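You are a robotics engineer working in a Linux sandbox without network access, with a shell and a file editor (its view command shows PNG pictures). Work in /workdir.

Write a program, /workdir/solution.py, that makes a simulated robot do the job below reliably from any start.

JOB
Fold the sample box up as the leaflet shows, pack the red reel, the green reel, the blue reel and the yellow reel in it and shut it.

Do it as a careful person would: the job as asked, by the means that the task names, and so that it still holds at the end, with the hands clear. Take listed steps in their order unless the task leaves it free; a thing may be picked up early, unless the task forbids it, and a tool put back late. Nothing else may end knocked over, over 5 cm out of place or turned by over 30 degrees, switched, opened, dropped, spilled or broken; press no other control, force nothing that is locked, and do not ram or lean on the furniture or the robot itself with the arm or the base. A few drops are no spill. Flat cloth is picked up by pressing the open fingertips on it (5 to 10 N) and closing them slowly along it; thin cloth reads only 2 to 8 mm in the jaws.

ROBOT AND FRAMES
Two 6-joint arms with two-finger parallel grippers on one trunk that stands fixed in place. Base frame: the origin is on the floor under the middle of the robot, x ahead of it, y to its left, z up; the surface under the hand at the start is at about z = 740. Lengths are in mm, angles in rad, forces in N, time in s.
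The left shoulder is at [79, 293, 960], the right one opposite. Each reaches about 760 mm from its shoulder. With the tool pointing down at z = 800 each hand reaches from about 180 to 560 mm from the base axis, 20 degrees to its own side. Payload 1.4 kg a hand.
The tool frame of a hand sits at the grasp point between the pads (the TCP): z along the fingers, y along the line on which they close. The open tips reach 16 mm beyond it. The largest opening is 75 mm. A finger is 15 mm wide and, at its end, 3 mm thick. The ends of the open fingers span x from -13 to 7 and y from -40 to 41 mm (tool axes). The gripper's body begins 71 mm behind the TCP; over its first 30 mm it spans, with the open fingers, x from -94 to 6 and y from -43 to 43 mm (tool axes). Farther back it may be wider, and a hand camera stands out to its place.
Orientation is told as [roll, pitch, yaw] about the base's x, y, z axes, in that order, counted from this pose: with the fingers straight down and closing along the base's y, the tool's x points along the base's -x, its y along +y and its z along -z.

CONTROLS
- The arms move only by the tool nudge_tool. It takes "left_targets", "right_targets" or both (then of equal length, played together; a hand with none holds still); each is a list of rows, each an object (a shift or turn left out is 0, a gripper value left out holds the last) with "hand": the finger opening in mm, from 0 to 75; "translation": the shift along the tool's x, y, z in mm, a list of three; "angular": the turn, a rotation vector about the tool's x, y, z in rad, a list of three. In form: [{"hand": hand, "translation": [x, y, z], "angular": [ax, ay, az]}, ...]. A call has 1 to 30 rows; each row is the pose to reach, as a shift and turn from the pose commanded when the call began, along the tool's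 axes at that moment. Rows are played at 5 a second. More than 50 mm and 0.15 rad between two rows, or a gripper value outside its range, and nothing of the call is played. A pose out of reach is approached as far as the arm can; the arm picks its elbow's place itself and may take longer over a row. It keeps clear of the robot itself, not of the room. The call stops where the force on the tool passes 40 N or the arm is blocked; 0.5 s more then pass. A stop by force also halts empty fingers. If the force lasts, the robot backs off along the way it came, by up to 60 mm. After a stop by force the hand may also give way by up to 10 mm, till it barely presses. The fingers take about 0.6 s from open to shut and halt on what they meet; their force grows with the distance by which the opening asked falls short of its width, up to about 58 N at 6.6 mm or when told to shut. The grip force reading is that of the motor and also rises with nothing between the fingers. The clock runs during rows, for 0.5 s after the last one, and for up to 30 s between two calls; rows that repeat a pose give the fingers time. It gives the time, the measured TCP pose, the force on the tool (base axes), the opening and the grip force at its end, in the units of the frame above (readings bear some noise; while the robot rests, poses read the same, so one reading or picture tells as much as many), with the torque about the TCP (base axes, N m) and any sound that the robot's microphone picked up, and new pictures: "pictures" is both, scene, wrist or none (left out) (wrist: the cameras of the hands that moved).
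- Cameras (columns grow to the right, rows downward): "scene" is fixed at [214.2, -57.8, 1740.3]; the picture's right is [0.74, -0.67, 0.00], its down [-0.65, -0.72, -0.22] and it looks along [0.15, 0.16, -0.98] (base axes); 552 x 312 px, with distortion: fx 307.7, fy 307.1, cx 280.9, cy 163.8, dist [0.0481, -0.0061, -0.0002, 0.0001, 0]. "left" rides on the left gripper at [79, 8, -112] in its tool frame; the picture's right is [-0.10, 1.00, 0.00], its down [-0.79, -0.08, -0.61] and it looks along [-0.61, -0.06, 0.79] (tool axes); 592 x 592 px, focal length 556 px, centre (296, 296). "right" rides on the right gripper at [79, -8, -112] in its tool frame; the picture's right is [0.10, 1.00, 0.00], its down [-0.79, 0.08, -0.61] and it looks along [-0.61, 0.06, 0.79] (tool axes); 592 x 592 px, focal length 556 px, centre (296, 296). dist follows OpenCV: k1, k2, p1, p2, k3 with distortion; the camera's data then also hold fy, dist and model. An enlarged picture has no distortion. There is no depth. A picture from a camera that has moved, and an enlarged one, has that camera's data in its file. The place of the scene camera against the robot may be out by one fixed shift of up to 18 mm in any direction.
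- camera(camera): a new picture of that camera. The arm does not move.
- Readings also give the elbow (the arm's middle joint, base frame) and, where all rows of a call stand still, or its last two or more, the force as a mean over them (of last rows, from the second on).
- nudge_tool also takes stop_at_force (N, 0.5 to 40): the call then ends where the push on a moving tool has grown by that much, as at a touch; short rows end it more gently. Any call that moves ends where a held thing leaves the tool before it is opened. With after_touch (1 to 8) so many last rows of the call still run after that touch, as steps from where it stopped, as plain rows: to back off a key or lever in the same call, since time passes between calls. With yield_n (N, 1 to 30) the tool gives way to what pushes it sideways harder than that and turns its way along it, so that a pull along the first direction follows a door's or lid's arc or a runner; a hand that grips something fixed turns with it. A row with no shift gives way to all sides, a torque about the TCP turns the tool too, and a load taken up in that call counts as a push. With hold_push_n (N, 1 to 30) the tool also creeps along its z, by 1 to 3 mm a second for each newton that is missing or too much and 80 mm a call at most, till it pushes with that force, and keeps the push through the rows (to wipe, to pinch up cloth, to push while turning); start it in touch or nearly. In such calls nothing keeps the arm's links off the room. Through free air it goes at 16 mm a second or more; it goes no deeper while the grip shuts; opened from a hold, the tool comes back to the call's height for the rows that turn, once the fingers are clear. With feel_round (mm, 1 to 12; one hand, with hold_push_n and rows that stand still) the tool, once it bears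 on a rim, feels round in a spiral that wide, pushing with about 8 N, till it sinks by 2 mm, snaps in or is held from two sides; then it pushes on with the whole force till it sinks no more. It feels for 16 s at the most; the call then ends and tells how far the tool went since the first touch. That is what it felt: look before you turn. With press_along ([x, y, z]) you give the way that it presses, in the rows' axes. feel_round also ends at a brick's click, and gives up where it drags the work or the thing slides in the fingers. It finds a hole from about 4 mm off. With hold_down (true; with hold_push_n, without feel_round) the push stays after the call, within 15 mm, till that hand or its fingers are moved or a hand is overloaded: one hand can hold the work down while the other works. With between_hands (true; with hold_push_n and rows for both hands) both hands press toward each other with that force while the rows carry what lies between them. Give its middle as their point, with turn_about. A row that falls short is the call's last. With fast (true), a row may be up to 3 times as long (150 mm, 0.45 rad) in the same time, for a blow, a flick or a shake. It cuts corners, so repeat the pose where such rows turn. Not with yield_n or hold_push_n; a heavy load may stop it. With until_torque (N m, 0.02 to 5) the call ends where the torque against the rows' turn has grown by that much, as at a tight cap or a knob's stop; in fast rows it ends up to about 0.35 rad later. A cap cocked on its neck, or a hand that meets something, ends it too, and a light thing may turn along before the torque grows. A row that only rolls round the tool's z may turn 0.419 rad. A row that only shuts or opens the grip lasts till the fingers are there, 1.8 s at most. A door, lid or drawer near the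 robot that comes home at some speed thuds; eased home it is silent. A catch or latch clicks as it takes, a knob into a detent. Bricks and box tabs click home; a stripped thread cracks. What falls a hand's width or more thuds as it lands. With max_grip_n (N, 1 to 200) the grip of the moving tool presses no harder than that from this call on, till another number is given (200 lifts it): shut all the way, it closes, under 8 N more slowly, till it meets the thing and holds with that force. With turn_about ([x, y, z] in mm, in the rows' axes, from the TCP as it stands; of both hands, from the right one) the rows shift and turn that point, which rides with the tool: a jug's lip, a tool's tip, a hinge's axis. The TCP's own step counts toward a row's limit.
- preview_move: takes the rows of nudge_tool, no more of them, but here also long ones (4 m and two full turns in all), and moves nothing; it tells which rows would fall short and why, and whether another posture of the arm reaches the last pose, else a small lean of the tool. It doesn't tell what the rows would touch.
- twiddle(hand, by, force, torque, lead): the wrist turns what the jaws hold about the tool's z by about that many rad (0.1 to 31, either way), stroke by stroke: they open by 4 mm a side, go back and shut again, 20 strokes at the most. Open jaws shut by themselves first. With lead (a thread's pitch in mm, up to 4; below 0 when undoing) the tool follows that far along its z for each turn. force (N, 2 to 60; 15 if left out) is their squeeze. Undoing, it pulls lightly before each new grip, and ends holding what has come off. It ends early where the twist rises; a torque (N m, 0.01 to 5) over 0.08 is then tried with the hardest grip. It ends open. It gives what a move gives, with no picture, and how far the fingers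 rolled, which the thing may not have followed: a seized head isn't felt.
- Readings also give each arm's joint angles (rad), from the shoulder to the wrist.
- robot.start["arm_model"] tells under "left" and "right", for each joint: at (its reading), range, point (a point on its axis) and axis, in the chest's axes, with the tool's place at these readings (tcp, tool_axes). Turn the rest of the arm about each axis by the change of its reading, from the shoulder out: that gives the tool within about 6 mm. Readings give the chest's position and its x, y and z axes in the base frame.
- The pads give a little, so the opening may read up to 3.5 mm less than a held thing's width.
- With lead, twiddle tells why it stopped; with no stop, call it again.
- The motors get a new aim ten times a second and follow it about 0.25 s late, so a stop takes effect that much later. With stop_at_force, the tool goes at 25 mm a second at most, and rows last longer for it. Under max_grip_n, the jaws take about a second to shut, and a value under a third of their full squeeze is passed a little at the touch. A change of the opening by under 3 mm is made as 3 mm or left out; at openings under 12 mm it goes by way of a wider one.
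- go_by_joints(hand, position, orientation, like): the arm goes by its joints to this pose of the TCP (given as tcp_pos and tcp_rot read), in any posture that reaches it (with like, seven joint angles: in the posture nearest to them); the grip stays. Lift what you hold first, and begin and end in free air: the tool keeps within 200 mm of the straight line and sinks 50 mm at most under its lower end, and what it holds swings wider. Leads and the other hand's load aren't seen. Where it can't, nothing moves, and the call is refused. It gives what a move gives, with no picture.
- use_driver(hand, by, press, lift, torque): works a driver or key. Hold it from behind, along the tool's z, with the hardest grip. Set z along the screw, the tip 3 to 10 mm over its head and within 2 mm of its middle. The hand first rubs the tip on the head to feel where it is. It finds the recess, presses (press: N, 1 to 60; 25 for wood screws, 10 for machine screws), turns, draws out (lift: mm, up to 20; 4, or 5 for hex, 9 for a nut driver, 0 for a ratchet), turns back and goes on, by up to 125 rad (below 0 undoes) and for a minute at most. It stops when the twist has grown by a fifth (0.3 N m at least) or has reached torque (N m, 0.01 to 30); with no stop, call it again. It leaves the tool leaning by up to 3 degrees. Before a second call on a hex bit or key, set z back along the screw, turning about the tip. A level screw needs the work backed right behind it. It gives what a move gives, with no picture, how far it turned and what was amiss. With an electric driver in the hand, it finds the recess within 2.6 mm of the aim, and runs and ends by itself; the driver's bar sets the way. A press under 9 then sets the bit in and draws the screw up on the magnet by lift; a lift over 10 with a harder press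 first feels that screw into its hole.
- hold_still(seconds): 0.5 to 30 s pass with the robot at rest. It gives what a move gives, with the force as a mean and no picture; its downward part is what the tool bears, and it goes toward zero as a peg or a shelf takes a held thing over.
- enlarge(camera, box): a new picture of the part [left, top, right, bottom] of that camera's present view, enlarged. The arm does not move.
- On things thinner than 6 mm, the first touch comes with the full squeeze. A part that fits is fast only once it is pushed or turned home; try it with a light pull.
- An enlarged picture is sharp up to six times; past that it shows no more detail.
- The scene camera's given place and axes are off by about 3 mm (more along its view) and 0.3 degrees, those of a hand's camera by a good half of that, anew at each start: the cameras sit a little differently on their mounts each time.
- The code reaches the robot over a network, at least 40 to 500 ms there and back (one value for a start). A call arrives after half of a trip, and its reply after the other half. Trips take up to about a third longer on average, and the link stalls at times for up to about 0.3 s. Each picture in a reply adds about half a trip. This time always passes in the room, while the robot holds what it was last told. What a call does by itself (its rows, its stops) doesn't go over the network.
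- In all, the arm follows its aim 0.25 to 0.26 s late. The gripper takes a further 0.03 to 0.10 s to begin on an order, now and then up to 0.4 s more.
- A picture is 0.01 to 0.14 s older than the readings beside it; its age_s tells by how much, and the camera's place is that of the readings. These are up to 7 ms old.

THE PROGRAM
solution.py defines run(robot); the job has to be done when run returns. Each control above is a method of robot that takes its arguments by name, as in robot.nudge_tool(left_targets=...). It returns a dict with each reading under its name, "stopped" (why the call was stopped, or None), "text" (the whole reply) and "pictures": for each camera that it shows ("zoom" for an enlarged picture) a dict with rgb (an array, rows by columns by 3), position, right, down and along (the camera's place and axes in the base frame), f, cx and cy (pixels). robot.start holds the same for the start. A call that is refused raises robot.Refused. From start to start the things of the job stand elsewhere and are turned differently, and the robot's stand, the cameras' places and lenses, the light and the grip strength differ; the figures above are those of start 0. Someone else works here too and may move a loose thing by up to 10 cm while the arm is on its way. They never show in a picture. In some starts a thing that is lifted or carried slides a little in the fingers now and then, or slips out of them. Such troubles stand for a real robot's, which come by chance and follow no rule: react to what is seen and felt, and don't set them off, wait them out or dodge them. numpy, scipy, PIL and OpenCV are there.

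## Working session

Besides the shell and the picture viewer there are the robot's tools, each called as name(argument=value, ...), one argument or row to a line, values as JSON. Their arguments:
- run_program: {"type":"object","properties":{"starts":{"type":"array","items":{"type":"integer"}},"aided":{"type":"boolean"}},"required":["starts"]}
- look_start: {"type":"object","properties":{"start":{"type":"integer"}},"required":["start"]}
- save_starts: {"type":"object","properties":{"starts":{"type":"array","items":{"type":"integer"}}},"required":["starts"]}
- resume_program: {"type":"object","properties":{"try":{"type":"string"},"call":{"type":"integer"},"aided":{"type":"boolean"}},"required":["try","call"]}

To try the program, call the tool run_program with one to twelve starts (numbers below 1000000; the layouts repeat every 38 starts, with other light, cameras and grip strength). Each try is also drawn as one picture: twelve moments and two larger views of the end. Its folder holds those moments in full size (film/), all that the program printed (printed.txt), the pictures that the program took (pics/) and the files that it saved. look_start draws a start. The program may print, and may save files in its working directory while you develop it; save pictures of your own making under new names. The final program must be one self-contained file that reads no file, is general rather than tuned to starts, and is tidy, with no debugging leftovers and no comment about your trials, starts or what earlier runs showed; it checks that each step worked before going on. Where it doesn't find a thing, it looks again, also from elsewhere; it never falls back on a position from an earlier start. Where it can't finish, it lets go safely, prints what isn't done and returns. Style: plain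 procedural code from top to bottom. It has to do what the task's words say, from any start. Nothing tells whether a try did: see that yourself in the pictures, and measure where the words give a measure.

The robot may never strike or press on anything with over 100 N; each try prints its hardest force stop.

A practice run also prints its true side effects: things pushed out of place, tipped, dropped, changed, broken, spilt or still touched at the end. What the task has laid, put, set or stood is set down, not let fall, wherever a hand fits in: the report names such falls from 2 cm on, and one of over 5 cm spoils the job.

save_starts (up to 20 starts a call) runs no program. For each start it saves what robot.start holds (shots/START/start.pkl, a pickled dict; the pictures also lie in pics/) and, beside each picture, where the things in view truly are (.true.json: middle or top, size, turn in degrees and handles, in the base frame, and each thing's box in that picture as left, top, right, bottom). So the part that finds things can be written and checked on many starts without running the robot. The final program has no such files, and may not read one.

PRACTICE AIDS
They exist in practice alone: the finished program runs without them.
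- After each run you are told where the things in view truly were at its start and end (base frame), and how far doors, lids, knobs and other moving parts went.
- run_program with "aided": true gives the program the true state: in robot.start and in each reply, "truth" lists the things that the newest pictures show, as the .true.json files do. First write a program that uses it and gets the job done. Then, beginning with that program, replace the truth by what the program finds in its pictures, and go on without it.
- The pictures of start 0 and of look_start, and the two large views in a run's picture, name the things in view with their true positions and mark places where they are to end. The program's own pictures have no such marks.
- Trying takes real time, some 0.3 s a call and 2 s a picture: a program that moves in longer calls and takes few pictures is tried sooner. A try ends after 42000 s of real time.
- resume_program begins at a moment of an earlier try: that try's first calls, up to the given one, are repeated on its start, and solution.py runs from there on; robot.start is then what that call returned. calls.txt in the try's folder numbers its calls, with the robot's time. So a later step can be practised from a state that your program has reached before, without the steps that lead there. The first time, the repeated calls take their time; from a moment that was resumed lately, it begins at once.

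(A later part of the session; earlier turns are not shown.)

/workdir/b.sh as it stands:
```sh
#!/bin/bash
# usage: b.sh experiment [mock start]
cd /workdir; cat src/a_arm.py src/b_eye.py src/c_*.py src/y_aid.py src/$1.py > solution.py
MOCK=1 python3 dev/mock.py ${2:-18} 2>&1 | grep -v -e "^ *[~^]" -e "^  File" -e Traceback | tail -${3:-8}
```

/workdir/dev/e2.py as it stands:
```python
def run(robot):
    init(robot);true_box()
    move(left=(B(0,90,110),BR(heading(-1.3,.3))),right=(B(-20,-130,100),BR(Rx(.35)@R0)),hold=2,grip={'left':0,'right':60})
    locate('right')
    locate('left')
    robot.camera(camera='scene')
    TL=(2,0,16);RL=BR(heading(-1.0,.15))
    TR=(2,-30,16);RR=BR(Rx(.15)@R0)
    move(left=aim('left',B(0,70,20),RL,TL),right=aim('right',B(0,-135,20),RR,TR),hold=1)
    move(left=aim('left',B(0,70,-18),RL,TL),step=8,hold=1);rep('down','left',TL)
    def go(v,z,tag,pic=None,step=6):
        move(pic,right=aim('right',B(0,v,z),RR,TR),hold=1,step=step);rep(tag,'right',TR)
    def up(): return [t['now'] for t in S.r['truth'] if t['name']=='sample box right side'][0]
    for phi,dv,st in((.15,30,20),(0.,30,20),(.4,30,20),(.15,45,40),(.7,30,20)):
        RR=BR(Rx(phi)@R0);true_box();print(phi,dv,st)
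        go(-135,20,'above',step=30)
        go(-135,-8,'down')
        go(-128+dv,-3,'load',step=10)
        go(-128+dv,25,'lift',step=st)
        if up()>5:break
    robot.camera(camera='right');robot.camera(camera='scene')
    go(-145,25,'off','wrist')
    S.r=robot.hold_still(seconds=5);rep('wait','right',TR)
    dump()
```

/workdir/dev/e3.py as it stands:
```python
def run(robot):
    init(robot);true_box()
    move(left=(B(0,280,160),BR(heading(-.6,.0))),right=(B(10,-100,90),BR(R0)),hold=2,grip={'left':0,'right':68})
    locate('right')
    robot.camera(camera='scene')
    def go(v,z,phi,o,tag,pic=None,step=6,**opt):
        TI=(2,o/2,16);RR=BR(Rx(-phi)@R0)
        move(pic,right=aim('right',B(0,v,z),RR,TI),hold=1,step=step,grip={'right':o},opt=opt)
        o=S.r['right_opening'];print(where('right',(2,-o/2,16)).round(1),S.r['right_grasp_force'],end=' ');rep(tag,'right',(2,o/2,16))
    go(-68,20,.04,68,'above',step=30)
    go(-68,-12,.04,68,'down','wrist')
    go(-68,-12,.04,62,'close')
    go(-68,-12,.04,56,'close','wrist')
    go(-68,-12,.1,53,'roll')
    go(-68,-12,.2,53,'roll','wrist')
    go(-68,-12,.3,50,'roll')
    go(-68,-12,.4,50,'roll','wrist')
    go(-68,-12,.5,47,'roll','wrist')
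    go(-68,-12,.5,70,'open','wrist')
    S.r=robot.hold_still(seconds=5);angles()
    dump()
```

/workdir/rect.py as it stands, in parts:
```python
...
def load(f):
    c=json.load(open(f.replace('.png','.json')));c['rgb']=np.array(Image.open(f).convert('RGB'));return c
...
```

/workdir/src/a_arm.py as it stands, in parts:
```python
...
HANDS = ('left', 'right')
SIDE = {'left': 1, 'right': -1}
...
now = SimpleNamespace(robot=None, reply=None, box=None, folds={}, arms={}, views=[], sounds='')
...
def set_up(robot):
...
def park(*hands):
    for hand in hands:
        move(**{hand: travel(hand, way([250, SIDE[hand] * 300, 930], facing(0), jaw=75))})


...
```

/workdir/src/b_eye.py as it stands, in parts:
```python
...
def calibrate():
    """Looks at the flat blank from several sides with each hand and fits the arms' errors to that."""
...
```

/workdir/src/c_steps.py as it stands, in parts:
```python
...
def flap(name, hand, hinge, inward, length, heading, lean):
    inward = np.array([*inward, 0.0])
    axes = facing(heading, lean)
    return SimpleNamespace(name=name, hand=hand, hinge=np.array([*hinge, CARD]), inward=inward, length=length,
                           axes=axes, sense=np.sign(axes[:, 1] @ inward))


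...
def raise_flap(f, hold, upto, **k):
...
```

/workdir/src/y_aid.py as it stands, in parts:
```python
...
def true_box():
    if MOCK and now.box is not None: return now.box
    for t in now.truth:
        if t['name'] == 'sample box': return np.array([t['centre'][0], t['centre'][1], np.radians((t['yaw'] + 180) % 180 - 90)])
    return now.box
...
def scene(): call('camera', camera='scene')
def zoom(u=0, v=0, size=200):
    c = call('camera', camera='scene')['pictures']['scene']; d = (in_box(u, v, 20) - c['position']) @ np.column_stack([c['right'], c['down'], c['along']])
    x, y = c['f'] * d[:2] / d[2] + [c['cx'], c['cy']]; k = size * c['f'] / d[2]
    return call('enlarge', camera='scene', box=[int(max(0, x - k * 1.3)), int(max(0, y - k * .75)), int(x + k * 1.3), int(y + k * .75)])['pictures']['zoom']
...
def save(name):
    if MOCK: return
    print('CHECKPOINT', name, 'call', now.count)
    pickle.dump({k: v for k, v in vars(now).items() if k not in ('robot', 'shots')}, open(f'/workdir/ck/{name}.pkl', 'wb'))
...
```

```bash
cd /workdir; cat src/b_eye.py
```

```text
# ---------------------------------------------------------------- the blank

CARD = 2.8


def both_sides(cuts):
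    return cuts + [[(u, -v) for u, v in reversed(cut)] for cut in cuts]


# Panel: its parent, a point and the axis of its crease, and its cut edges (card on the left hand).
PANELS = {
    'base': (None, (0, 0), (1, 0), both_sides([[(-67, 26.3), (-67, 62.7), (-62.1, 62.7), (-62.1, 26.3), (-67, 26.3)]])),
    'front': ('base', (-71.6, 0), (0, 1), both_sides([[(-76, 81.8), (-119, 81.8)]])),
    'top': ('front', (-119.7, 0), (0, 1), both_sides([[(-120, 78.2), (-126, 78.2)]])),
    'inner': ('top', (-126.4, 0), (0, 1), both_sides([[(-127, 78.2), (-170.7, 75.3), (-170.7, 61), (-173.9, 59.5),
                                                       (-173.9, 28.5), (-170.7, 27), (-170.7, 0)]])),
    'back': ('base', (71.5, 0), (0, -1), both_sides([[(119, 80.8), (72, 80.8)]])),
    'lid': ('back', (119.6, 0), (0, -1), both_sides([[(250.7, 76.8), (244, 76.8)]])),
    'tuck': ('lid', (250.7, 0), (0, -1), both_sides([[(290.2, 0), (290.2, 60.3), (251, 71.5)]])),
    'left side': ('base', (0, 81.5), (1, 0), [[(67.7, 128.1), (-67.7, 128.1)]]),
    'left front ear': ('left side', (-68.2, 0), (0, 1), [[(-68.5, 126.4), (-107, 126.4), (-127, 116.2), (-127, 83.9), (-68.5, 83.9)]]),
    'left back ear': ('left side', (68.2, 0), (0, -1), [[(68.5, 84.1), (122.6, 84.1), (122.6, 117), (103.5, 126.4), (68.5, 126.4)]]),
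    'left wing': ('lid', (0, 76.9), (1, 0), [[(243.5, 77.5), (229, 115.8), (168.5, 115.8), (155, 108.5), (139.5, 98),
                                              (131, 90), (126.5, 83), (125, 77.5)]]),
}
PANELS.update({
    name.replace('left', 'right'): (parent.replace('left', 'right'), (at[0], -at[1]), (-axis[0], axis[1]), both_sides(cuts)[1:])
    for name, (parent, at, axis, cuts) in PANELS.items() if 'left' in name})


def panel_pose(name, folds):
    """Turn and shift that take a panel's middle plane from the flat blank to its folded place."""
    parent, at, axis, _ = PANELS[name]
    if parent is None:
        return np.eye(3), UP * CARD / 2
    R, shift = panel_pose(parent, folds)
    hinge, fold = np.array([*at, 0]), turn([*axis, 0], np.radians(folds.get(name, 0)))
    return R @ fold, shift + R @ (hinge - fold @ hinge)


def flat_edges(names, step=3):
    """Points along the upper cut edges of flat panels, and the edges' outward normals."""
    points, along = [], []
    for cut in (cut for name in names for cut in PANELS[name][3]):
        for a, b in zip(cut, cut[1:]):
            a, b = np.array([*a, CARD]), np.array([*b, CARD])
            length = np.linalg.norm(b - a)
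            n = max(1, int(length / step))
            points += [a + (b - a) * (i + .5) / n for i in range(n)]
            along += [(b - a) / length] * n
    return np.array(points), np.cross(along, UP)


def placed(points, box):
    return points @ turn(UP, box[2]).T + [box[0], box[1], TABLE]


# ---------------------------------------------------------------- pictures

def shoot(hand):
    """A hand camera's picture, with what is needed to tell where it was taken from."""
    view = dict(call('camera', camera=hand)['pictures'][hand], hand=hand, q=joints_unflexed(hand))
    p, R, _ = forward(now.arms[hand], joints_read(hand))
    axes = Rotation.from_matrix(np.column_stack([view['right'], view['down'], view['along']])).as_matrix()
    view['mount'] = R.T @ (view['position'] - p), R.T @ axes
    return view


def camera_pose(view, error=None):
    arm = now.arms[view['hand']]
    error = arm.error if error is None else error
    p, R = true_pose(arm, view['q'] + error[:6], error)
    return p + R @ (view['mount'][0] + error[12:15]), R @ matrix(error[15:18]) @ view['mount'][1]


def project(view, pose, points):
    d = (points - pose[0]) @ pose[1]
    return view['f'] * d[..., :2] / np.maximum(d[..., 2:], 1) + [view['cx'] - .5, view['cy'] - .5]


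def edge_maps(view, blur):
    """Slopes of brightness and of hue, where the picture shows card or table top, and that mask."""
    rgb = np.asarray(view['rgb']).astype(np.float32)
    bright = np.log(cv2.GaussianBlur(rgb, (0, 0), blur) + 8)[..., 1]
    hue = np.log(cv2.GaussianBlur(rgb, (0, 0), max(blur, 1.5)) + 8) @ np.float32([1, -1.45, .45])
    r, g, b = cv2.split(cv2.GaussianBlur(rgb, (0, 0), 1))
    warm = ((r > 1.15 * b) & (g > 55) & (r > .98 * g)).astype(np.uint8)
    warm = cv2.morphologyEx(warm, cv2.MORPH_CLOSE, cv2.getStructuringElement(cv2.MORPH_ELLIPSE, (19, 19)))
    warm = cv2.erode(warm, np.ones((7, 7)), borderValue=0).astype(np.float32)
    slopes = [cv2.Sobel(image, cv2.CV_32F, dx, 1 - dx) * gain / 8 * warm
              for image, gain in ((bright, blur / .03), (hue, max(blur, 1.5) / .012)) for dx in (1, 0)]
    return np.stack(slopes, -1), warm


def pixel_edges(view, pose, points, normals):
    """Edge points in the picture, and their outward normals there."""
    pixels = project(view, pose, points)
    along = project(view, pose, points + np.cross(UP, normals)) - pixels
    across = np.stack([along[:, 1], -along[:, 0]], -1) / (np.linalg.norm(along, axis=1, keepdims=True) + 1e-9)
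    return pixels, across * np.sign(((project(view, pose, points + normals) - pixels) * across).sum(1))[:, None]


def edge_score(slopes, across):
    bright = -(slopes[..., 0] * across[..., 0] + slopes[..., 1] * across[..., 1])
    hue = -(slopes[..., 2] * across[..., 0] + slopes[..., 3] * across[..., 1])
    return bright / (1 + np.abs(bright) / 2) + .6 * hue / (1 + np.abs(hue))


def sample(image, pixels):
    return cv2.remap(image, pixels[..., 0].astype(np.float32), pixels[..., 1].astype(np.float32), cv2.INTER_LINEAR)


def nudged(pose, change):
    return pose[0] + change[:3], pose[1] @ matrix(change[3:])


def coarse_match(view, pose, points, normals, span):
    """The camera pose, turned so that the blank's outline falls best on the picture's edges."""
    slopes, _ = edge_maps(view, 2.5)
    height, width = slopes.shape[:2]
    dx, dy = (grid.reshape(-1, 1) for grid in np.meshgrid(*[np.arange(-span, span + 1, 3)] * 2))
    best = -np.inf, pose
    for roll in np.radians(np.arange(-6, 6.1, 1.5)):
        rolled = nudged(pose, np.array([0, 0, 0, 0, 0, roll]))
        pixels, across = pixel_edges(view, rolled, points[::2], normals[::2])
        x, y = ((pixels - [view['cx'], view['cy']]) / view['f']).T.clip(-1, 1)
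        columns = (pixels[:, 0] + dx * (1 + x * x) + dy * x * y + .5).clip(0, width - 1).astype(int)
        rows = (pixels[:, 1] + dy * (1 + y * y) + dx * x * y + .5).clip(0, height - 1).astype(int)
        scores = edge_score(slopes[rows, columns], across).sum(1)
        k = scores.argmax()
        if scores[k] > best[0]:
            best = scores[k], nudged(rolled, np.array([0, 0, 0, dy[k, 0], -dx[k, 0], 0]) / view['f'])
    return best[1]


def match_outline(view, names, span=70):
    """Pairs the flat panels' edge points with edges in the picture; None if too few of them agree."""
    outline, normals = flat_edges(names)
    points, normals = placed(outline, now.box), normals @ turn(UP, now.box[2]).T
    start = coarse_match(view, camera_pose(view), points, normals, span)
    change, spread = np.zeros(6), np.array([10, 10, 10, .05, .05, .05])
    maps = {blur: edge_maps(view, blur) for blur in (1, 2)}
    for reach in 14, 10, 7, 5, 3, 2.5:
        slopes, warm = maps[2 if reach > 6 else 1]
        pixels, across = pixel_edges(view, nudged(start, change), points, normals)
        offsets = np.arange(-reach, reach + .01, .5)
        scores = edge_score(sample(slopes, pixels[:, None] + offsets[:, None] * across[:, None]), across[:, None])
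        k = (scores * (1 - .3 * (offsets / reach) ** 2)).argmax(1)
        strength, seen = scores.max(1).clip(0, 1), sample(warm, pixels[:, None])[:, 0] > .9
        use = seen & (strength > .35) & (k > 0) & (k < len(offsets) - 1)
        if use.sum() < 30:
            return None
        match = SimpleNamespace(view=view, points=outline[use], across=across[use], weight=strength[use],
                                pixels=(pixels + offsets[k, None] * across)[use])
        change = least_squares(lambda c: np.r_[misfit(match, nudged(start, c), now.box), c / spread], change,
                               loss='soft_l1' if reach > 6 else 'cauchy', f_scale=reach / 4, x_scale=spread).x
    agree = (np.abs(misfit(match, nudged(start, change), now.box) / match.weight) < 1.5).sum()
    note('match', view['hand'], agree, seen.sum())
    return match if agree > 50 and agree > .6 * seen.sum() else None


def misfit(match, pose, box):
    pixels = project(match.view, pose, placed(match.points, box))
    return ((pixels - match.pixels) * match.across).sum(1) * match.weight


def fit_errors(matches, box):
    """Fits both arms' errors and the blank's place to all the pictures of the blank."""
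    spread = np.r_[ERROR_SPREAD, ERROR_SPREAD, BOX_SPREAD]

    def residuals(x):
        errors = {'left': x[:18], 'right': x[18:36]}
        return np.concatenate([misfit(m, camera_pose(m.view, errors[m.view['hand']]), box + x[36:]) for m in matches] + [x / spread * 3])

    def loss(z):
        soft = np.arange(len(z)) < len(z) - len(spread)
        root = np.where(soft, np.sqrt(1 + z), 1)
        return np.array([np.where(soft, 2 * (root - 1), z), 1 / root, np.where(soft, -.5 / root ** 3, 0)])

    start = np.r_[now.arms['left'].error, now.arms['right'].error, now.box - box]
    x = least_squares(residuals, start, loss=loss, f_scale=1.5, x_scale=spread, ftol=1e-4).x
    now.box = box + x[36:]
    for hand, error in zip(HANDS, (x[:18], x[18:36])):
        arm = now.arms[hand]
        arm.q, arm.error = arm.q + error[:6] - arm.error[:6], error
        arm.goal = way(*true_pose(arm, arm.q), jaw=arm.goal['jaw'])
    return [float(np.median(np.abs(misfit(m, camera_pose(m.view), now.box) / m.weight))) for m in matches]


BOX_SPREAD = np.array([15, 15, .05])
# Where a left hand's camera studies the blank from: u, v, z, heading, lean and sideways roll.
STUDY = [(-10, 30, 120, 0, 0, 0), (0, 130, 110, -1.5, 0, 0), (120, 110, 80, -1.5, .2, 0), (60, -20, 70, 0, .2, -.55),
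         (10, 90, 70, -.3, .1, .45), (20, -30, 110, .7, .1, 0), (30, 120, 100, -2.2, .1, 0)]


def calibrate():
    """Looks at the flat blank from several sides with each hand and fits the arms' errors to that."""
    matches, box = [], now.box
    for hand in HANDS:
        s = SIDE[hand]
        for u, v, z, heading, lean, roll in STUDY:
            axes = with_box(turn(X, s * roll) @ facing(s * heading, lean))
            move(settle=2, **{hand: travel(hand, way(in_box(u, s * v, z), axes, jaw=75), 800)})
            match = match_outline(shoot(hand), PANELS)
            if match:
                matches.append(match)
                fits = fit_errors(matches, box)
        park(hand)
    note('fits', np.round(fits, 2), now.box, *[(a.error * np.where(ERROR_SPREAD < 1, 1000, 1)).round(0).astype(int).tolist() for a in now.arms.values()])
    return matches


def relocate(hand, names, span=40):
    """Updates the box's place from the flat panels in a hand camera's picture."""
    match = match_outline(shoot(hand), names, span)
    if not match:
        raise Trouble('the box is not where it should be')
    pose = camera_pose(match.view)
    spread = np.array([.5, .5, .5, .002, .002, .002])
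    fit = least_squares(lambda x: np.r_[misfit(match, nudged(pose, x[3:]), now.box + x[:3]), 3 * x[3:] / spread], np.zeros(9),
                        loss='soft_l1', f_scale=1.5, x_scale=np.r_[1, 1, .005, spread])
    now.box = now.box + fit.x[:3]
    note('box', now.box[:2].round(1), np.degrees(now.box[2]).round(1))
```

```bash
cd /workdir; cat src/c_steps.py src/y_aid.py src/e3.py dev/mock.py
```

```text
# ---------------------------------------------------------------- steps

TIP = (4, 0, 16)


def flat_panels():
    def flat(name):
        return name is None or abs(now.folds.get(name, 0)) < 3 and flat(PANELS[name][0])
    return [name for name in PANELS if flat(name)]


def drag_blank(goal):
    """Slides the flat blank to a place under two pressing fingertips."""
    hand = 'left' if now.box[1] + goal[1] > 0 else 'right'

    def at(z, push=0):
        return way(in_box(20, 0, z), with_box(facing(0, .25)), TIP, -UP * push, 75)

    move(**{hand: travel(hand, at(25))})
    move(step=8, **{hand: [at(2), at(2, 7)]})
    state('press', hand)
    now.box = np.array(goal)
    move(step=10, **{hand: at(2, 7)})
    state('dragged', hand)
    move(**{hand: [at(2), at(60)]})
    return hand


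def flap(name, hand, hinge, inward, length, heading, lean):
    inward = np.array([*inward, 0.0])
    axes = facing(heading, lean)
    return SimpleNamespace(name=name, hand=hand, hinge=np.array([*hinge, CARD]), inward=inward, length=length,
                           axes=axes, sense=np.sign(axes[:, 1] @ inward))


def astride(f, finger, across, z, roll, gap, push=0, jaw=None, rows=None):
    """The open hand astride a crease, with its inner (1) or outer (-1) fingertip or their middle (0)
    so far inside the crease and over the card, rolled inwards."""
    return way(in_box(*(f.hinge + f.inward * across + UP * z)), with_box(turn(np.cross(UP, f.inward), roll) @ f.axes),
               (4, finger * f.sense * (gap / 2 + 1.5), 16), -UP * push, gap if jaw is None else jaw, rows)


def break_crease(f, upto=50, push=27):
    """One fingertip holds the blank down while the other takes the flap by its edge and lifts it."""
    hand, out = f.hand, -f.length - 5
    move(options=dict(max_grip_n=12), **{hand: astride(f, -1, out, 10, -.05, 74)})
    move(step=6, **{hand: [astride(f, -1, out, -CARD - .5, -.05, 74), astride(f, -1, out, -CARD, -.05, 74, 3),
                           astride(f, 0, out + 38.5, -1.4, -.026, 74, 14)]})
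    state('down', hand, look=False)
    now.arms[hand].goal['jaw'] = 0
    move(**{hand: astride(f, 0, out + 40.5, -1.4, -.026, 74, push, 0, 4)})
    state('closed', hand)
    inside = opening(hand) + 1.5 - f.length
    ways = []
    for angle in np.radians(np.arange(0, upto + 1, 2.5)):
        y, z = inside + f.length * np.cos(angle), f.length * np.sin(angle) - 1.4
        roll = np.arctan2(z, y) + .01
        ways.append(astride(f, 1, inside, 0, roll, np.hypot(y, z) - 1.5, push, 0, 1))
    move(**{hand: ways})
    state('rolled', hand)
    gap = now.arms[hand].goal['jaw'] = opening(hand)
    move(**{hand: [astride(f, 1, inside, 0, roll, gap, rows=3), astride(f, 1, inside, 8, roll, 75), astride(f, 0, -10, 60, 0, 74)]})


def hold_down(hand, u, v, push=14, lean=.5):
    """Presses the blank on the table with two open fingertips, leaning away from the other hand."""
    axes = with_box(facing(-1.4 * SIDE[hand], lean))
    move(**{hand: travel(hand, way(in_box(u, v, 60), axes, TIP, jaw=75), 840)})
    move(step=12, **{hand: [way(in_box(u, v, 2), axes, TIP), way(in_box(u, v, 2), axes, TIP, -UP * push)]})


def lift_off(hand, height=70):
    w = now.arms[hand].goal
    move(**{hand: [way(w['at'], w['axes'], w['tip']), way(w['at'] + UP * height, w['axes'], w['tip'])]})


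def sweep(f, upto, roll=-.15, gap=40, last=5):
    """The outer finger's pad takes the raised flap by its edge and carries it over, then its tip presses it down."""
    hand, start = f.hand, now.folds[f.name]
    axes = with_box(turn(np.cross(UP, f.inward), roll) @ f.axes)

    def pad(across, z, push=(0, 0)):
        return way(in_box(*(f.hinge + f.inward * across + UP * (z - CARD / 2))), axes, (4, -f.sense * gap / 2, 16),
                   with_box(f.inward * push[0] + UP * push[1]), gap)

    def on_arc(degrees, force):
        a = np.radians(degrees)
        out, normal = np.array([-np.cos(a), np.sin(a)]), np.array([np.sin(a), np.cos(a)])
        depth = np.interp(degrees, [50, 85], [f.length * np.sin(np.radians(start)) - 4, 11])
        along = out if a > np.pi / 2 + roll else np.array([np.sin(roll), np.cos(roll)])
        return pad(*(out * f.length - normal * CARD / 2 - along * depth), force * (normal if degrees > 90 else np.array([1, .3 * normal[1]])))

    first = on_arc(start, 0)
    outside = dict(first, at=first['at'] - with_box(f.inward) * 9)
    move(step=12, **{hand: [dict(outside, at=outside['at'] + UP * 40), outside, first, on_arc(start, 3)]})
    state('touch', hand)
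    angles = np.linspace(start, upto, int((upto - start) / 5))
    for part in np.array_split(angles, 4):
        move(**{hand: [on_arc(a, np.interp(a, [start, 60, upto - 15, upto], [3, 4, 4.5, last])) for a in part]})
        state('arc %.0f' % part[-1], hand)
    move(**{hand: [on_arc(a, np.interp(a, [upto - 40, upto], [0, 3])) for a in np.arange(upto, 55, -12)] + [pad(-f.length * .6, f.length + 25)]})


def truth_folds(name, guess):
    state('now'); now.folds = true_folds() if not MOCK else dict(now.folds, **{name: guess})


def raise_flap(f, hold, upto, **k):
    hand = f.hand
    move(settle=2, **{hand: travel(hand, astride(f, 0, -10, 75, 0, 74), 840)})
    relocate(hand, flat_panels())
    if now.folds.get(f.name, 0) < 10:
        break_crease(f); truth_folds(f.name, 23)
        relocate(hand, flat_panels())
    other = HAND_ON[-SIDE[hand]]
    hold_down(other, *hold); state('hold', other)
    sweep(f, upto, **k); lift_off(other); truth_folds(f.name, upto / 2)


def on_panel(name, folds, at, fingers, spine, tip=(0, 0, 16), push=(0, 0, 0), jaw=None):
    """A waypoint told in the flat blank's axes and carried along by a folded panel.

    The fingers point along `fingers`, and their straight backs look as nearly as they can along `spine`.
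    """
    R, shift = panel_pose(name, {**now.folds, **folds})
    z = np.array(fingers) / np.linalg.norm(fingers)
    y = np.cross(z, spine) / np.linalg.norm(np.cross(z, spine))
    return way(in_box(*(R @ at + shift)), with_box(R @ np.column_stack([np.cross(y, z), y, z])), tip, with_box(R @ push), jaw)


def raised(w, height, **changes):
    return dict(w, at=w['at'] + UP * height, **changes)


def grip(hand, w, force):
    """Shuts the fingers at a waypoint and tells the opening that is left."""
    now.arms[hand].goal['jaw'] = 0
    move(settle=2, options=dict(max_grip_n=force), **{hand: dict(w, jaw=0, rows=5)})
    return opening(hand)


def fold_ear(hand, end, first, upto, lean):
    """Pinches an ear and turns it about its crease; end is -1 in front and 1 behind."""
    s, name = SIDE[hand], f"{hand} {'front' if end < 0 else 'back'} ear"

    def at(angle, jaw, h=26):
        return on_panel(name, {name: angle}, (end * 109, s * (81.5 + h), 0), (end * np.sin(lean), -s * np.cos(lean), 0), -end * X, jaw=jaw)

    first = max(first, now.folds.get(name, 0))
    move(**{hand: travel(hand, at(first, 55, 75), 840)})
    move(step=15, **{hand: at(first, 55)})
    grip(hand, at(first, 0), 16); state('grip', hand)
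    for part in np.array_split(np.linspace(first, upto, 24), 3):
        move(**{hand: [at(a, 0) for a in part]})
        state('ear %.0f' % part[-1], hand)
    rest = upto * .53
    move(**{hand: [at(a, 0) for a in np.linspace(upto, rest + 15, 6)] + [at(rest + 5, 40), at(rest, 45, 80)]})
    truth_folds(name, rest)


def squeeze_ear(hand, radius=36):
    """One finger backs the side wall while the other sweeps the back ear round and presses it flat."""
    s, name = SIDE[hand], hand + ' back ear'

    def at(angle, away=0, h=24):
        a = np.radians(angle)
        gap = radius * np.sin(a) + 3
        return on_panel(hand + ' side', {}, (68.2 + radius * np.cos(a) + away + 1.5 * np.sin(a), s * (81.5 + h), -2), (0, -s, 0), -X, (7, s * gap / 2, 16), jaw=gap)

    start = now.folds[name]
    move(**{hand: travel(hand, at(start, 12, 75), 840)})
    move(step=15, **{hand: at(start, 12)})
    move(**{hand: [at(a) for a in np.linspace(start, 120, 7)]}); state('120', hand)
    move(**{hand: [at(a) for a in np.linspace(120, 160, 7)]}); state('160', hand)
    grip(hand, at(175), 12); state('flat', hand)
    move(**{hand: [at(a) for a in np.linspace(160, 80, 7)] + [at(80, 5, 80)]})
    truth_folds(name, 91)


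# ================================================================ development aids
import pickle, os, time
np.set_printoptions(precision=2, suppress=True, linewidth=190)
NAMES = {'inner wall': 'inner', 'wall top': 'top', 'front wall': 'front', 'back wall': 'back', 'left lid wing': 'left wing', 'right lid wing': 'right wing'}
_call = call
now.count = 0; now.truth = []; now.shots = []
MOCK = bool(os.environ.get('MOCK'))
def call(control, **a):
    r = _call(control, **a); now.count += 1
    if r.get('truth'): now.truth = r['truth']
    if r.get('stopped') or 'out of reach' in r['text']: print('   TEXT', [l for l in r['text'].split('\n') if not l.startswith(('left_', 'right_', 'chest'))])
    return r
def note(*a):
    if not MOCK: print('  .', *a)
def true_box():
    if MOCK and now.box is not None: return now.box
    for t in now.truth:
        if t['name'] == 'sample box': return np.array([t['centre'][0], t['centre'][1], np.radians((t['yaw'] + 180) % 180 - 90)])
    return now.box
def true_folds():
    out = {}
    for t in now.truth:
        if 'now' in t and t['name'].startswith('sample box '):
            n = t['name'][11:]; out['tuck' if 'tuck' in n else NAMES.get(n, n)] = t['now']
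    return out
def scene(): call('camera', camera='scene')
def zoom(u=0, v=0, size=200):
    c = call('camera', camera='scene')['pictures']['scene']; d = (in_box(u, v, 20) - c['position']) @ np.column_stack([c['right'], c['down'], c['along']])
    x, y = c['f'] * d[:2] / d[2] + [c['cx'], c['cy']]; k = size * c['f'] / d[2]
    return call('enlarge', camera='scene', box=[int(max(0, x - k * 1.3)), int(max(0, y - k * .75)), int(x + k * 1.3), int(y + k * .75)])['pictures']['zoom']
def state(tag, *hands, look=True):
    if MOCK: return
    if look: scene()
    s = f'{tag} #{now.count}'
    for h in hands:
        w = now.arms[h].goal; p, R = tool_pose(h)
        s += f" {h[0]} e{(turn(UP, now.box[2]).T @ (p + R @ w['tip'] - w['at'])).round().astype(int).tolist()} F{np.round(now.reply[h + '_force']).astype(int).tolist()} o{opening(h)} g{now.reply[h + '_grasp_force']:.0f}".replace(', ', ',')
    b = [t for t in now.truth if t['name'] == 'sample box']
    if b: s += f" | {b[0]['centre'][0]:.0f},{b[0]['centre'][1]:.0f},{b[0]['centre'][2]:.0f} y{b[0]['yaw'] + 90:.0f} t{b[0]['tilt']}"
    s += ' ' + ' '.join((''.join(w[0] for w in n.split()) if ' ' in n else n) + f'={a:.0f}' for n, a in true_folds().items() if abs(a) > 1.5)
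    print(s, now.sounds); now.sounds = ''
def save(name):
    if MOCK: return
    print('CHECKPOINT', name, 'call', now.count)
    pickle.dump({k: v for k, v in vars(now).items() if k not in ('robot', 'shots')}, open(f'/workdir/ck/{name}.pkl', 'wb'))
def restore(robot, name):
    vars(now).update(pickle.load(open(f'/workdir/ck/{name}.pkl', 'rb'))); now.robot = robot
    if MOCK: robot.adopt(now)
    elif abs(robot.start['t'] - now.reply['t']) > .3: print('RESUME MISMATCH', robot.start['t'], now.reply['t'])
if MOCK:
    match_outline = lambda *a: True
    fit_errors = lambda *a: []
    relocate = lambda *a, **k: None

_aims = aims
now.room = 9
def aims(hand, rows):
    out = _aims(hand, rows); w = min(out, key=lambda r: r.room)
    if MOCK and w.room < .04: print('   room', hand, now.count, round(w.room, 3), w.goal['at'].round(), w.aim)
    return out
def run(robot):
    restore(robot, 'sides')
    for hand in 'right', 'left':
        other = HAND_ON[-SIDE[hand]]
        hold_down(other, 0, 52 * SIDE[other], 12)
        fold_ear(hand, -1, 28, 158, .4); fold_ear(hand, 1, 0, 130, .1); squeeze_ear(hand)
        lift_off(other); park(*HANDS)
    zoom(); save('ears')
import sys,pickle,json,runpy,numpy as np,os
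sys.path.insert(0,'/workdir/dev')
exec(open('/workdir/dev/kin.py').read())
class Refused(Exception):pass
class Mock:
    Refused=Refused
    def __init__(s,n):
        s.start=pickle.load(open(f'/workdir/shots/{n}/start.pkl','rb'));s.r=dict(s.start);s.m={h:make_model(s.start,h) for h in('left','right')}
        s.truth=json.load(open(f'/workdir/shots/{n}/pics/000_scene.true.json'))['things'];s.start['truth']=s.truth;s.n=0
        s.pose={h:(np.array(s.r[h+'_tcp_pos']),rpy(s.r[h+'_tcp_rot'])) for h in s.m}
        s.q={h:ik(s.m[h],*s.pose[h],np.array(s.r[h+'_joint angles'])[JOINTS])[0] for h in s.m}
    def out(s,pics=()):
        s.n+=1;r=dict(s.r,truth=s.truth,stopped=None,text='',pictures={k:s.start['pictures'].get(k,s.start['pictures']['scene']) for k in pics})
        for h in s.m:
            q=np.zeros(7);q[JOINTS]=s.q[h];r[h+'_joint angles']=q.tolist();r[h+'_tcp_pos']=s.pose[h][0].tolist();r[h+'_tcp_rot']=to_rpy(s.pose[h][1]).tolist()
        s.r=r;return r
    def nudge_tool(s,**a):
        hs=[h for h in s.m if h+'_targets' in a]
        for h in hs:
            rows=a[h+'_targets'];assert 1<=len(rows)<=30;p0,R=s.pose[h];last=s.pose[h];bad=set()
            for w in rows:
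                p=p0+R@w.get('translation',[0,0,0]);Rn=R@Rot.from_rotvec(w.get('angular',[0,0,0])).as_matrix()
                assert np.linalg.norm(p-last[0])<=50 and np.linalg.norm(rotvec(last[1].T@Rn))<=.15,'long row';last=p,Rn
                s.q[h],e,mg=ik(s.m[h],p,Rn,s.q[h])
                if e>1 or mg.min()<0:bad.add(f'limit j{mg.argmin()}' if mg.min()<0 else 'reach')
                o=w.get('hand',s.r[h+'_opening']);assert 0<=w.get('hand',0)<=75;o=69 if o==0 and s.r[h+'_opening']>=66 and p[2]<765 else o;s.r[h+'_opening']=o;c=max(43,o/2+30)
                P=np.array([[x,y,z] for x in(-94,6) for y in(-c,c) for z in(-71,-101)]+[[x,y,z] for x in(75,100) for y in(-20,20) for z in(-110,-130)]+[[0,y,16] for y in(-o/2-3,o/2+3)])@Rn.T+p
                if ((P[:,0]<160)&(P[:,2]>780)&(P[:,2]<850)).any():bad.add('platform')
            if bad:print('   MOCK',s.n,h,bad,p.round())
            s.pose[h]=last
        k=a.get('pictures');return s.out({'wrist':hs,'both':hs+['scene'],'scene':['scene']}.get(k,()))
    def go_by_joints(s,hand,position,orientation,like=None):
        s.pose[hand]=np.array(position),rpy(orientation);s.q[hand]=ik(s.m[hand],*s.pose[hand],s.q[hand],200)[0];return s.out()
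    def adopt(s,now):
        s.r=dict(now.reply);s.truth=now.truth
        for h,a in now.arms.items():
            s.pose[h]=a.sent;s.q[h]=a.aim.copy();s.m[h]=dict(at=a.zero,lim=a.limits,pt=a.points,ax=a.axes,p=a.tcp,R=a.tool)
    def camera(s,camera):return s.out([camera])
    def enlarge(s,camera,box):return s.out(['zoom'])
    def hold_still(s,seconds):return s.out()
    def preview_move(s,**a):return s.out()
os.makedirs('/tmp/mock',exist_ok=True);os.chdir('/tmp/mock')
g=runpy.run_path('/workdir/solution.py');G=g['run'].__globals__
for k in():
    if k in G:G[k]=lambda *a,**k:None
m=Mock(int(sys.argv[1]));g['run'](m);print('mock ok',m.n,'calls')
```

```bash
cd /workdir; ls runs | tail -8; ls runs/041_start3 runs/041_start3/* | head -40; cat mont.py; cat shots/3/pics/000_scene.true.json | head -c 3000
```

```text
035_start3
036_start3
037_start3
038_start3
039_start3
040_start3
041_start3
042_start3
runs/041_start3/calls.txt
runs/041_start3/film.png
runs/041_start3/printed.txt
runs/041_start3/solution.py

runs/041_start3:
calls.txt
film
film.png
pics
printed.txt
solution.py

runs/041_start3/film:
00_132s.png
01_148s.png
02_153s.png
03_157s.png
04_164s.png
05_178s.png
06_183s.png
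07_194s.png
08_199s.png
09_204s.png
10_211s.png
11_220s.png

runs/041_start3/pics:
075_right.json
075_right.png
079_left.json
079_left.png
082_scene.json
082_scene.png
084_scene.json
084_scene.png
086_scene.json
086_scene.png
088_scene.json
088_scene.png
import sys
from PIL import Image, ImageDraw
# usage: mont.py out cols scale files...
out=sys.argv[1];cols=int(sys.argv[2]);sc=float(sys.argv[3]);fs=sys.argv[4:]
ims=[Image.open(f).convert('RGB') for f in fs]
w=max(i.size[0] for i in ims);h=max(i.size[1] for i in ims)
rows=(len(ims)+cols-1)//cols
W=Image.new('RGB',(w*cols,h*rows))
for k,(i,f) in enumerate(zip(ims,fs)):
    d=ImageDraw.Draw(i);d.rectangle([0,0,110,12],fill=(0,0,0));d.text((2,0),f.split('/')[-1],fill=(255,255,0))
    W.paste(i,((k%cols)*w,(k//cols)*h))
W=W.resize((int(W.size[0]*sc),int(W.size[1]*sc)),Image.LANCZOS);W.save(out)
{"time_s": 0.0, "things": [{"name": "sample box", "centre": [421.0, 24.0, 741.0], "size": [163.0, 143.0, 3.0], "yaw": -106.0, "tilt": 0, "foot_top_z": [740.0, 743.0], "box": [262, 156, 318, 218]}, {"name": "reel", "centre": [497.0, 382.0, 754.0], "size": [54.0, 54.0, 20.0], "yaw": -3.0, "tilt": 0, "foot_top_z": [744.0, 764.0], "box": [224, 94, 240, 106]}, {"name": "sample box inside", "top": [423.0, 24.0, 743.0], "size": [136.0, 106.0], "yaw": -106.0}, {"name": "reel", "centre": [502.0, 472.0, 754.0], "size": [54.0, 54.0, 20.0], "yaw": -3.0, "tilt": 0, "foot_top_z": [744.0, 764.0], "box": [207, 77, 224, 93]}, {"name": "reel", "centre": [479.0, -225.0, 754.0], "size": [54.0, 54.0, 20.0], "yaw": -111.0, "tilt": 0, "foot_top_z": [744.0, 764.0], "box": [352, 215, 368, 233]}, {"name": "reel", "centre": [563.0, -257.0, 754.0], "size": [54.0, 54.0, 20.0], "yaw": -111.0, "tilt": 0, "foot_top_z": [744.0, 764.0], "box": [374, 204, 392, 220]}, {"name":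 "sample box right front ear", "centre": [298.0, -50.0, 741.0], "handles": [[278.0, -39.0, 741.0]], "moves": "turns", "axis": [0.28, 0.96, 0.0], "pivot": [326.0, -59.0, 741.0], "now": -0.0, "shut_open": [90.0, 0.0], "box": [273, 218, 292, 236]}, {"name": "sample box right side", "centre": [392.0, -77.0, 741.0], "moves": "turns", "axis": [-0.96, 0.28, 0.0], "pivot": [399.0, -54.0, 741.0], "now": -0.0, "shut_open": [90.0, 0.0], "box": [288, 207, 308, 228]}, {"name": "sample box left front ear", "centre": [357.0, 153.0, 741.0], "handles": [[333.0, 150.0, 741.0]], "moves": "turns", "axis": [0.28, 0.96, 0.0], "pivot": [386.0, 145.0, 741.0], "now": -0.0, "shut_open": [90.0, 0.0], "box": [243, 165, 263, 184]}, {"name": "sample box front wall", "centre": [329.0, 51.0, 741.0], "moves": "turns", "axis": [0.28, 0.96, 0.0], "pivot": [353.0, 44.0, 741.0], "now": -0.0, "shut_open": [90.0, 0.0], "box": [250, 177, 287, 226]}, {"name": "sample box right back ear", "centre": [483.0, -104.0, 741.0], "handles": [[504.0, -106.0, 741.0]], "moves": "turns", "axis": [-0.28, -0.96, 0.0], "pivot": [457.0, -97.0, 741.0], "now": 0.0, "shut_open": [90.0, 0.0]}, {"name": "sample box wall top", "centre": [303.0, 59.0, 741.0], "moves": "turns", "axis": [0.28, 0.96, 0.0], "pivot": [307.0, 58.0, 741.0], "now": -0.0, "shut_open": [90.0, 0.0], "box": [249, 184, 273, 225]}, {"name": "sample box inner wall", "centre": [277.0, 66.0, 741.0], "handles": [[262.0, 71.0, 741.0]], "moves": "turns", "axis": [0.28, 0.96, 0.0], "pivot": [300.0, 60.0, 741.0], "now": 0.0, "shut_open": [90.0, 0.0], "box": [238, 185, 273, 232]}, {"name": "sample box left side", "centre": [451.0, 126.0, 741.0], "moves": "turns", "axis": [0.96, -0.28, 0.0], "pivot": [444.0, 102.0, 741.0], "now": -0.0, "shut_open": [90.0, 0.0], "box": [256,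 145, 297, 176]}, {"name": "sample box back wall", "centre": [513.0, -3.0, 741.0], "moves": "turns", "axis": [-0.28, -0.96, 0.0], "pivot": [490.0, 4.0, 741.0], "now": -0.0, "shut_open": [90.0, 0.0], "box": [297, 149, 331, 189]}, {"name": "second
```

View /workdir/start0/pics/000_scene.png

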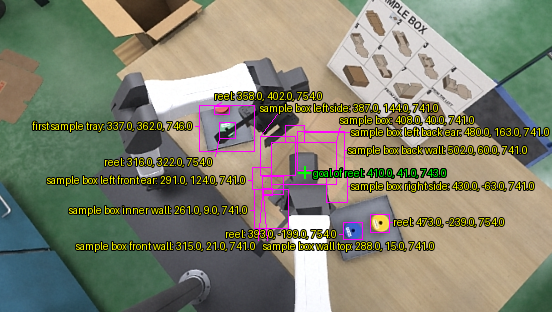

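```bash
cd /workdir; ls runs/041_start3/pics | tail -5; ls pics; cat runs/041_start3/printed.txt | tail -20
```

```text
124_scene.png
127_scene.json
127_scene.png
128_zoom.json
128_zoom.png
a.png
b.png
leaf.png
arc 80 #67 l e[-1,-1,-1] F[-1,5,-4] o40.3 g2 | 360,7,742 y-9 t0 ls=80 
arc 111 #69 l e[0,-3,1] F[-2,6,2] o40.3 g1 | 360,6,741 y-9 t0 ls=109 
arc 143 #71 l e[0,-4,2] F[-4,9,7] o40.3 g2 | 360,6,741 y-9 t0 ls=139 lbe=-8 lfe=-8 
now #74 | 360,7,742 y-9 t0 ls=72 
  . match right 177 180
  . box [359.5   6.2] -9.9
down #79 r e[-2,-2,-3] F[1,-3,12] o74.9 g0 | 360,7,741 y-9 t0 ls=72 
closed #81 r e[-4,0,-3] F[0,-4,26] o67.7 g10 | 359,6,741 y-9 t0 ls=72 
rolled #83 r e[-4,-7,-1] F[-4,-5,26] o55.6 g7 | 359,6,741 y-9 t0 rs=48 ls=72 
now #85 | 360,7,742 y-9 t0 rs=22 ls=72 
  . match right 108 110
  . box [357.7   6.5] -9.7
hold #89 l e[-1,0,1] F[-2,1,20] o74.4 g0 | 360,7,741 y-9 t0 ls=72 rs=22 
touch #91 r e[1,-2,2] F[-3,-7,2] o39.9 g2 | 360,7,741 y-9 t0 rs=22 ls=72 
arc 48 #93 r e[0,-3,0] F[0,-5,-3] o40.0 g3 | 360,7,741 y-9 t0 rs=46 ls=72 
arc 80 #95 r e[1,2,1] F[-4,-7,-1] o39.9 g2 | 360,7,741 y-9 t0 ls=72 rs=83 
arc 111 #97 r e[0,3,-1] F[-3,-6,0] o39.9 g2 | 360,7,741 y-9 t0 ls=72 rs=113 
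arc 143 #99 r e[1,1,1] F[-4,-9,7] o39.9 g1 | 360,7,741 y-9 t0 ls=72 rs=138 rbe=-7 rfe=-7 
now #102 | 360,7,742 y-9 t0 rs=72 ls=72 
CHECKPOINT sides call 106
```

View /workdir/runs/041_start3/pics/128_zoom.png

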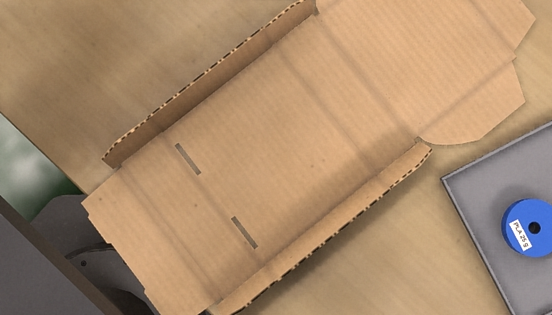

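View /workdir/pics/leaf.png

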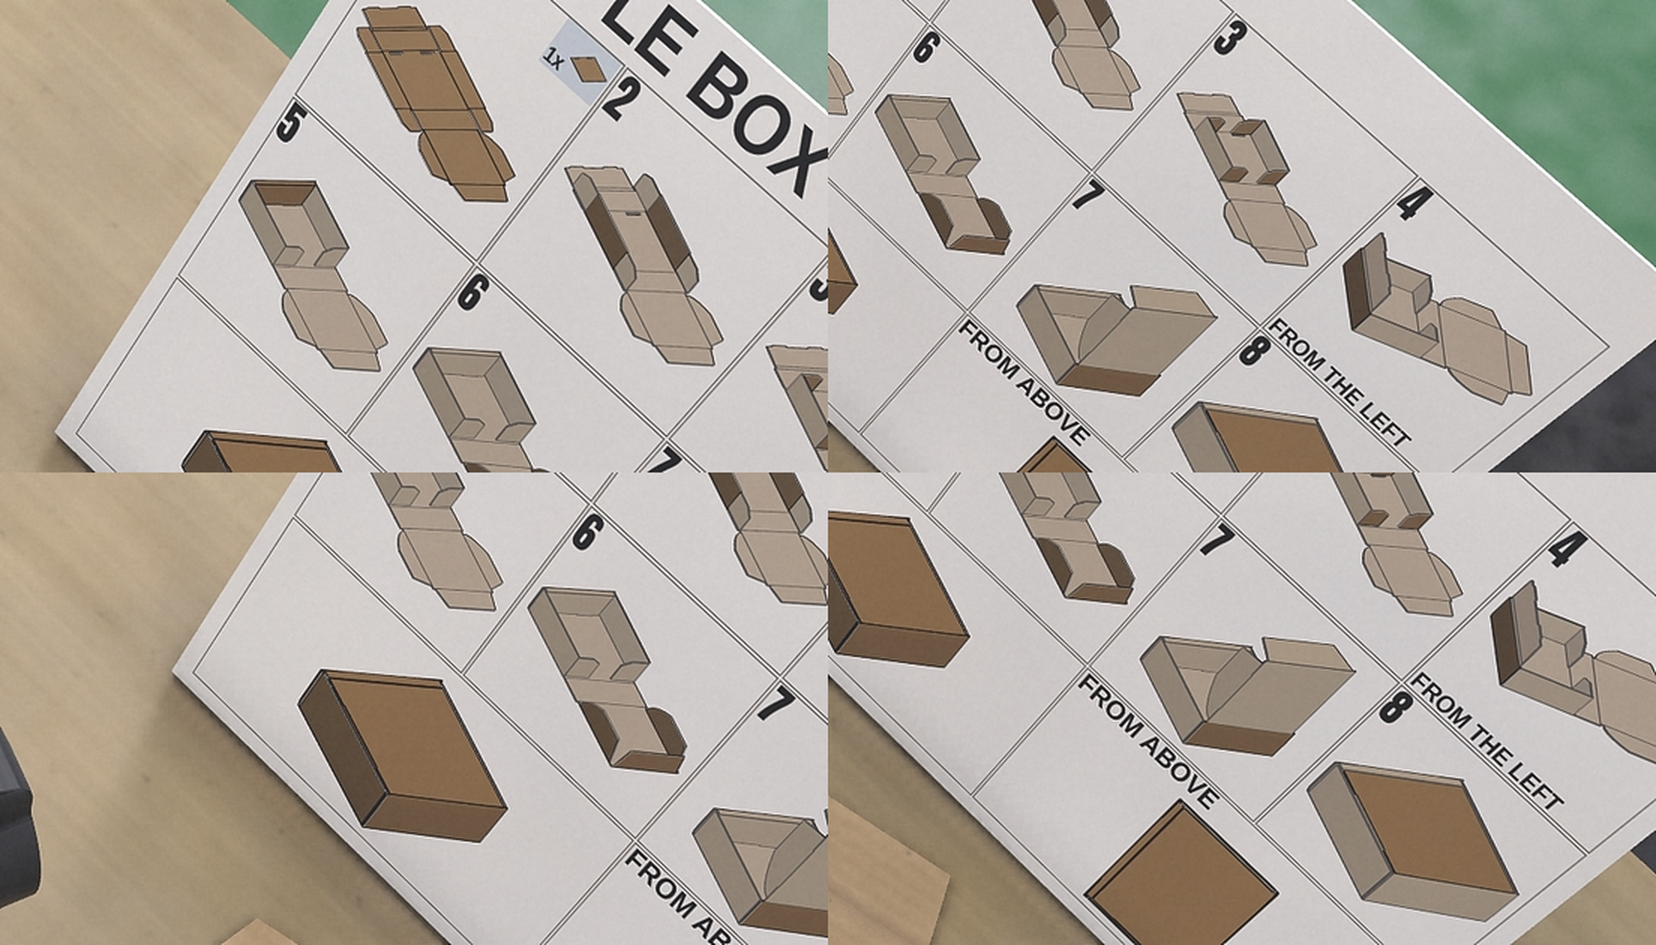

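```bash
cd /workdir; cat src/e1.py src/e2.py; cat runs/036_start3/printed.txt | tail -8; python3 - <<'E'
import json
for n in range(20):
    t=json.load(open(f'shots/{n}/pics/000_scene.true.json'))['things']
    b=[x for x in t if x['name']=='sample box']
    print(n,[(x['centre'][:2],x['yaw']+90) for x in b],[(x['centre'][:2]) for x in t if x['name']=='reel'])
print(set(x['name'] for x in t))
E
```

```text
def run(robot):
    global BOX_SPREAD
    set_up(robot); park(*HANDS); scene(); now.box = true_box()
    goal = [min(now.box[0], 335), 0, 0]
    drag_blank(goal); state('free'); now.box = true_box()
    BOX_SPREAD = np.array([.3, .3, .01])
    m = calibrate()
    if not MOCK: pickle.dump((m, now.arms, now.box), open('matches.pkl', 'wb'))
    save('cal%d' % robot.start['left_tcp_pos'][0])
def run(robot):
    restore(robot, 'b_left_side'); park('right')
    raise_flap(flap('left side', 'left', (10, 81.5), (0, -1), 46.6, 0, .15), (10, -48), 143, last=9)
    park('left')
    raise_flap(flap('right side', 'right', (10, -81.5), (0, 1), 46.6, 0, .22), (10, 48), 143, last=9)
    park('right', 'left'); zoom(); save('sides')
  . match right 246 286
  . match right 134 224
  . match right 124 152
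  . match right 129 131
  . match right 167 222
  . match right 213 283
  . fits [0.39 0.45 0.45 0.57 0.61 0.38 0.63 0.5  0.63 0.79 0.49 0.28] [360.01   7.98  -0.18] [0, 18, -14, -56, 0, 5, -16, 2, -2, -11, -3, -1, -3, 0, 0, -3, 0, 0] [-1, 5, 2, 43, 1, 10, 6, 1, -4, -4, 0, -6, -2, 0, -3, 1, -4, 0]
CHECKPOINT cal314 call 44
0 [([408.0, 40.0], 12.0)] [[358.0, 402.0], [316.0, 322.0], [393.0, -199.0], [473.0, -239.0]]
1 [([423.0, -22.0], -28.0)] [[389.0, 422.0], [411.0, 335.0], [455.0, -314.0], [372.0, -279.0]]
2 [([369.0, -59.0], -2.0)] [[281.0, 200.0], [370.0, 216.0], [391.0, -286.0], [439.0, -362.0]]
3 [([421.0, 24.0], -16.0)] [[497.0, 382.0], [502.0, 472.0], [479.0, -225.0], [563.0, -257.0]]
4 [([379.0, 53.0], 14.0)] [[453.0, 274.0], [448.0, 364.0], [452.0, -263.0], [488.0, -180.0]]
5 [([403.0, 73.0], -6.0)] [[322.0, 439.0], [409.0, 414.0], [381.0, -209.0], [291.0, -202.0]]
6 [([430.0, 7.0], -15.0)] [[405.0, 309.0], [493.0, 291.0], [506.0, -311.0], [567.0, -377.0]]
7 [([306.0, -21.0], 0.0)] [[336.0, 304.0], [246.0, 299.0], [303.0, -382.0], [332.0, -297.0]]
8 [([412.0, -81.0], -22.0)] [[436.0, 268.0], [476.0, 187.0], [362.0, -306.0], [405.0, -384.0]]
9 [([367.0, -59.0], -26.0)] [[523.0, 202.0], [434.0, 213.0], [395.0, -315.0], [393.0, -405.0]]
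10 [([304.0, -37.0], -18.0)] [[270.0, 273.0], [263.0, 183.0], [388.0, -281.0], [453.0, -343.0]]
11 [([412.0, 100.0], 9.0)] [[439.0, 366.0], [357.0, 329.0], [409.0, -188.0], [320.0, -180.0]]
12 [([312.0, 80.0], -19.0)] [[314.0, 345.0], [336.0, 432.0], [364.0, -180.0], [442.0, -225.0]]
13 [([401.0, 98.0], 29.0)] [[461.0, 375.0], [376.0, 402.0], [395.0, -199.0], [341.0, -271.0]]
14 [([467.0, 71.0], 21.0)] [[527.0, 411.0], [489.0, 329.0], [441.0, -301.0], [409.0, -217.0]]
15 [([302.0, 13.0], 8.0)] [[424.0, 364.0], [480.0, 293.0], [359.0, -273.0], [444.0, -303.0]]
16 [([305.0, -77.0], -9.0)] [[409.0, 269.0], [436.0, 183.0], [238.0, -372.0], [326.0, -353.0]]
17 [([426.0, 15.0], 28.0)] [[415.0, 393.0], [502.0, 419.0], [458.0, -230.0], [373.0, -259.0]]
18 [([363.0, 3.0], -3.0)] [[473.0, 238.0], [388.0, 265.0], [500.0, -299.0], [426.0, -247.0]]
19 [([453.0, 55.0], 8.0)] [[452.0, 293.0], [496.0, 372.0], [529.0, -271.0], [462.0, -211.0]]
{'sample box left front ear', 'second sample tray', 'sample box', 'sample box right back ear', 'sample box left side', 'sample box wall top', 'sample box right side', 'sample box inside', 'reel', 'sample box back wall', 'sample box front wall', 'sample box inner wall', 'sample box right front ear'}
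```

```bash
cd /workdir; cat > src/e1.py <<'E'
def run(robot):
    set_up(robot); park(*HANDS); scene(); now.box = true_box() + [5, -4, .01]
    m = calibrate()
    save('cal7')
    u = float(np.clip(350 - now.box[0], 10, 45))
    for hand in HANDS:
        s = SIDE[hand]
        raise_flap(flap(hand + ' side', hand, (u, 81.5 * s), (0, -s), 46.6, 0, .2), (u - 10, -48 * s), 143, last=9)
        park(hand)
    park(*HANDS); zoom(); save('sides7')
E
./b.sh e1 7
```

```text
mock ok 73 calls
```

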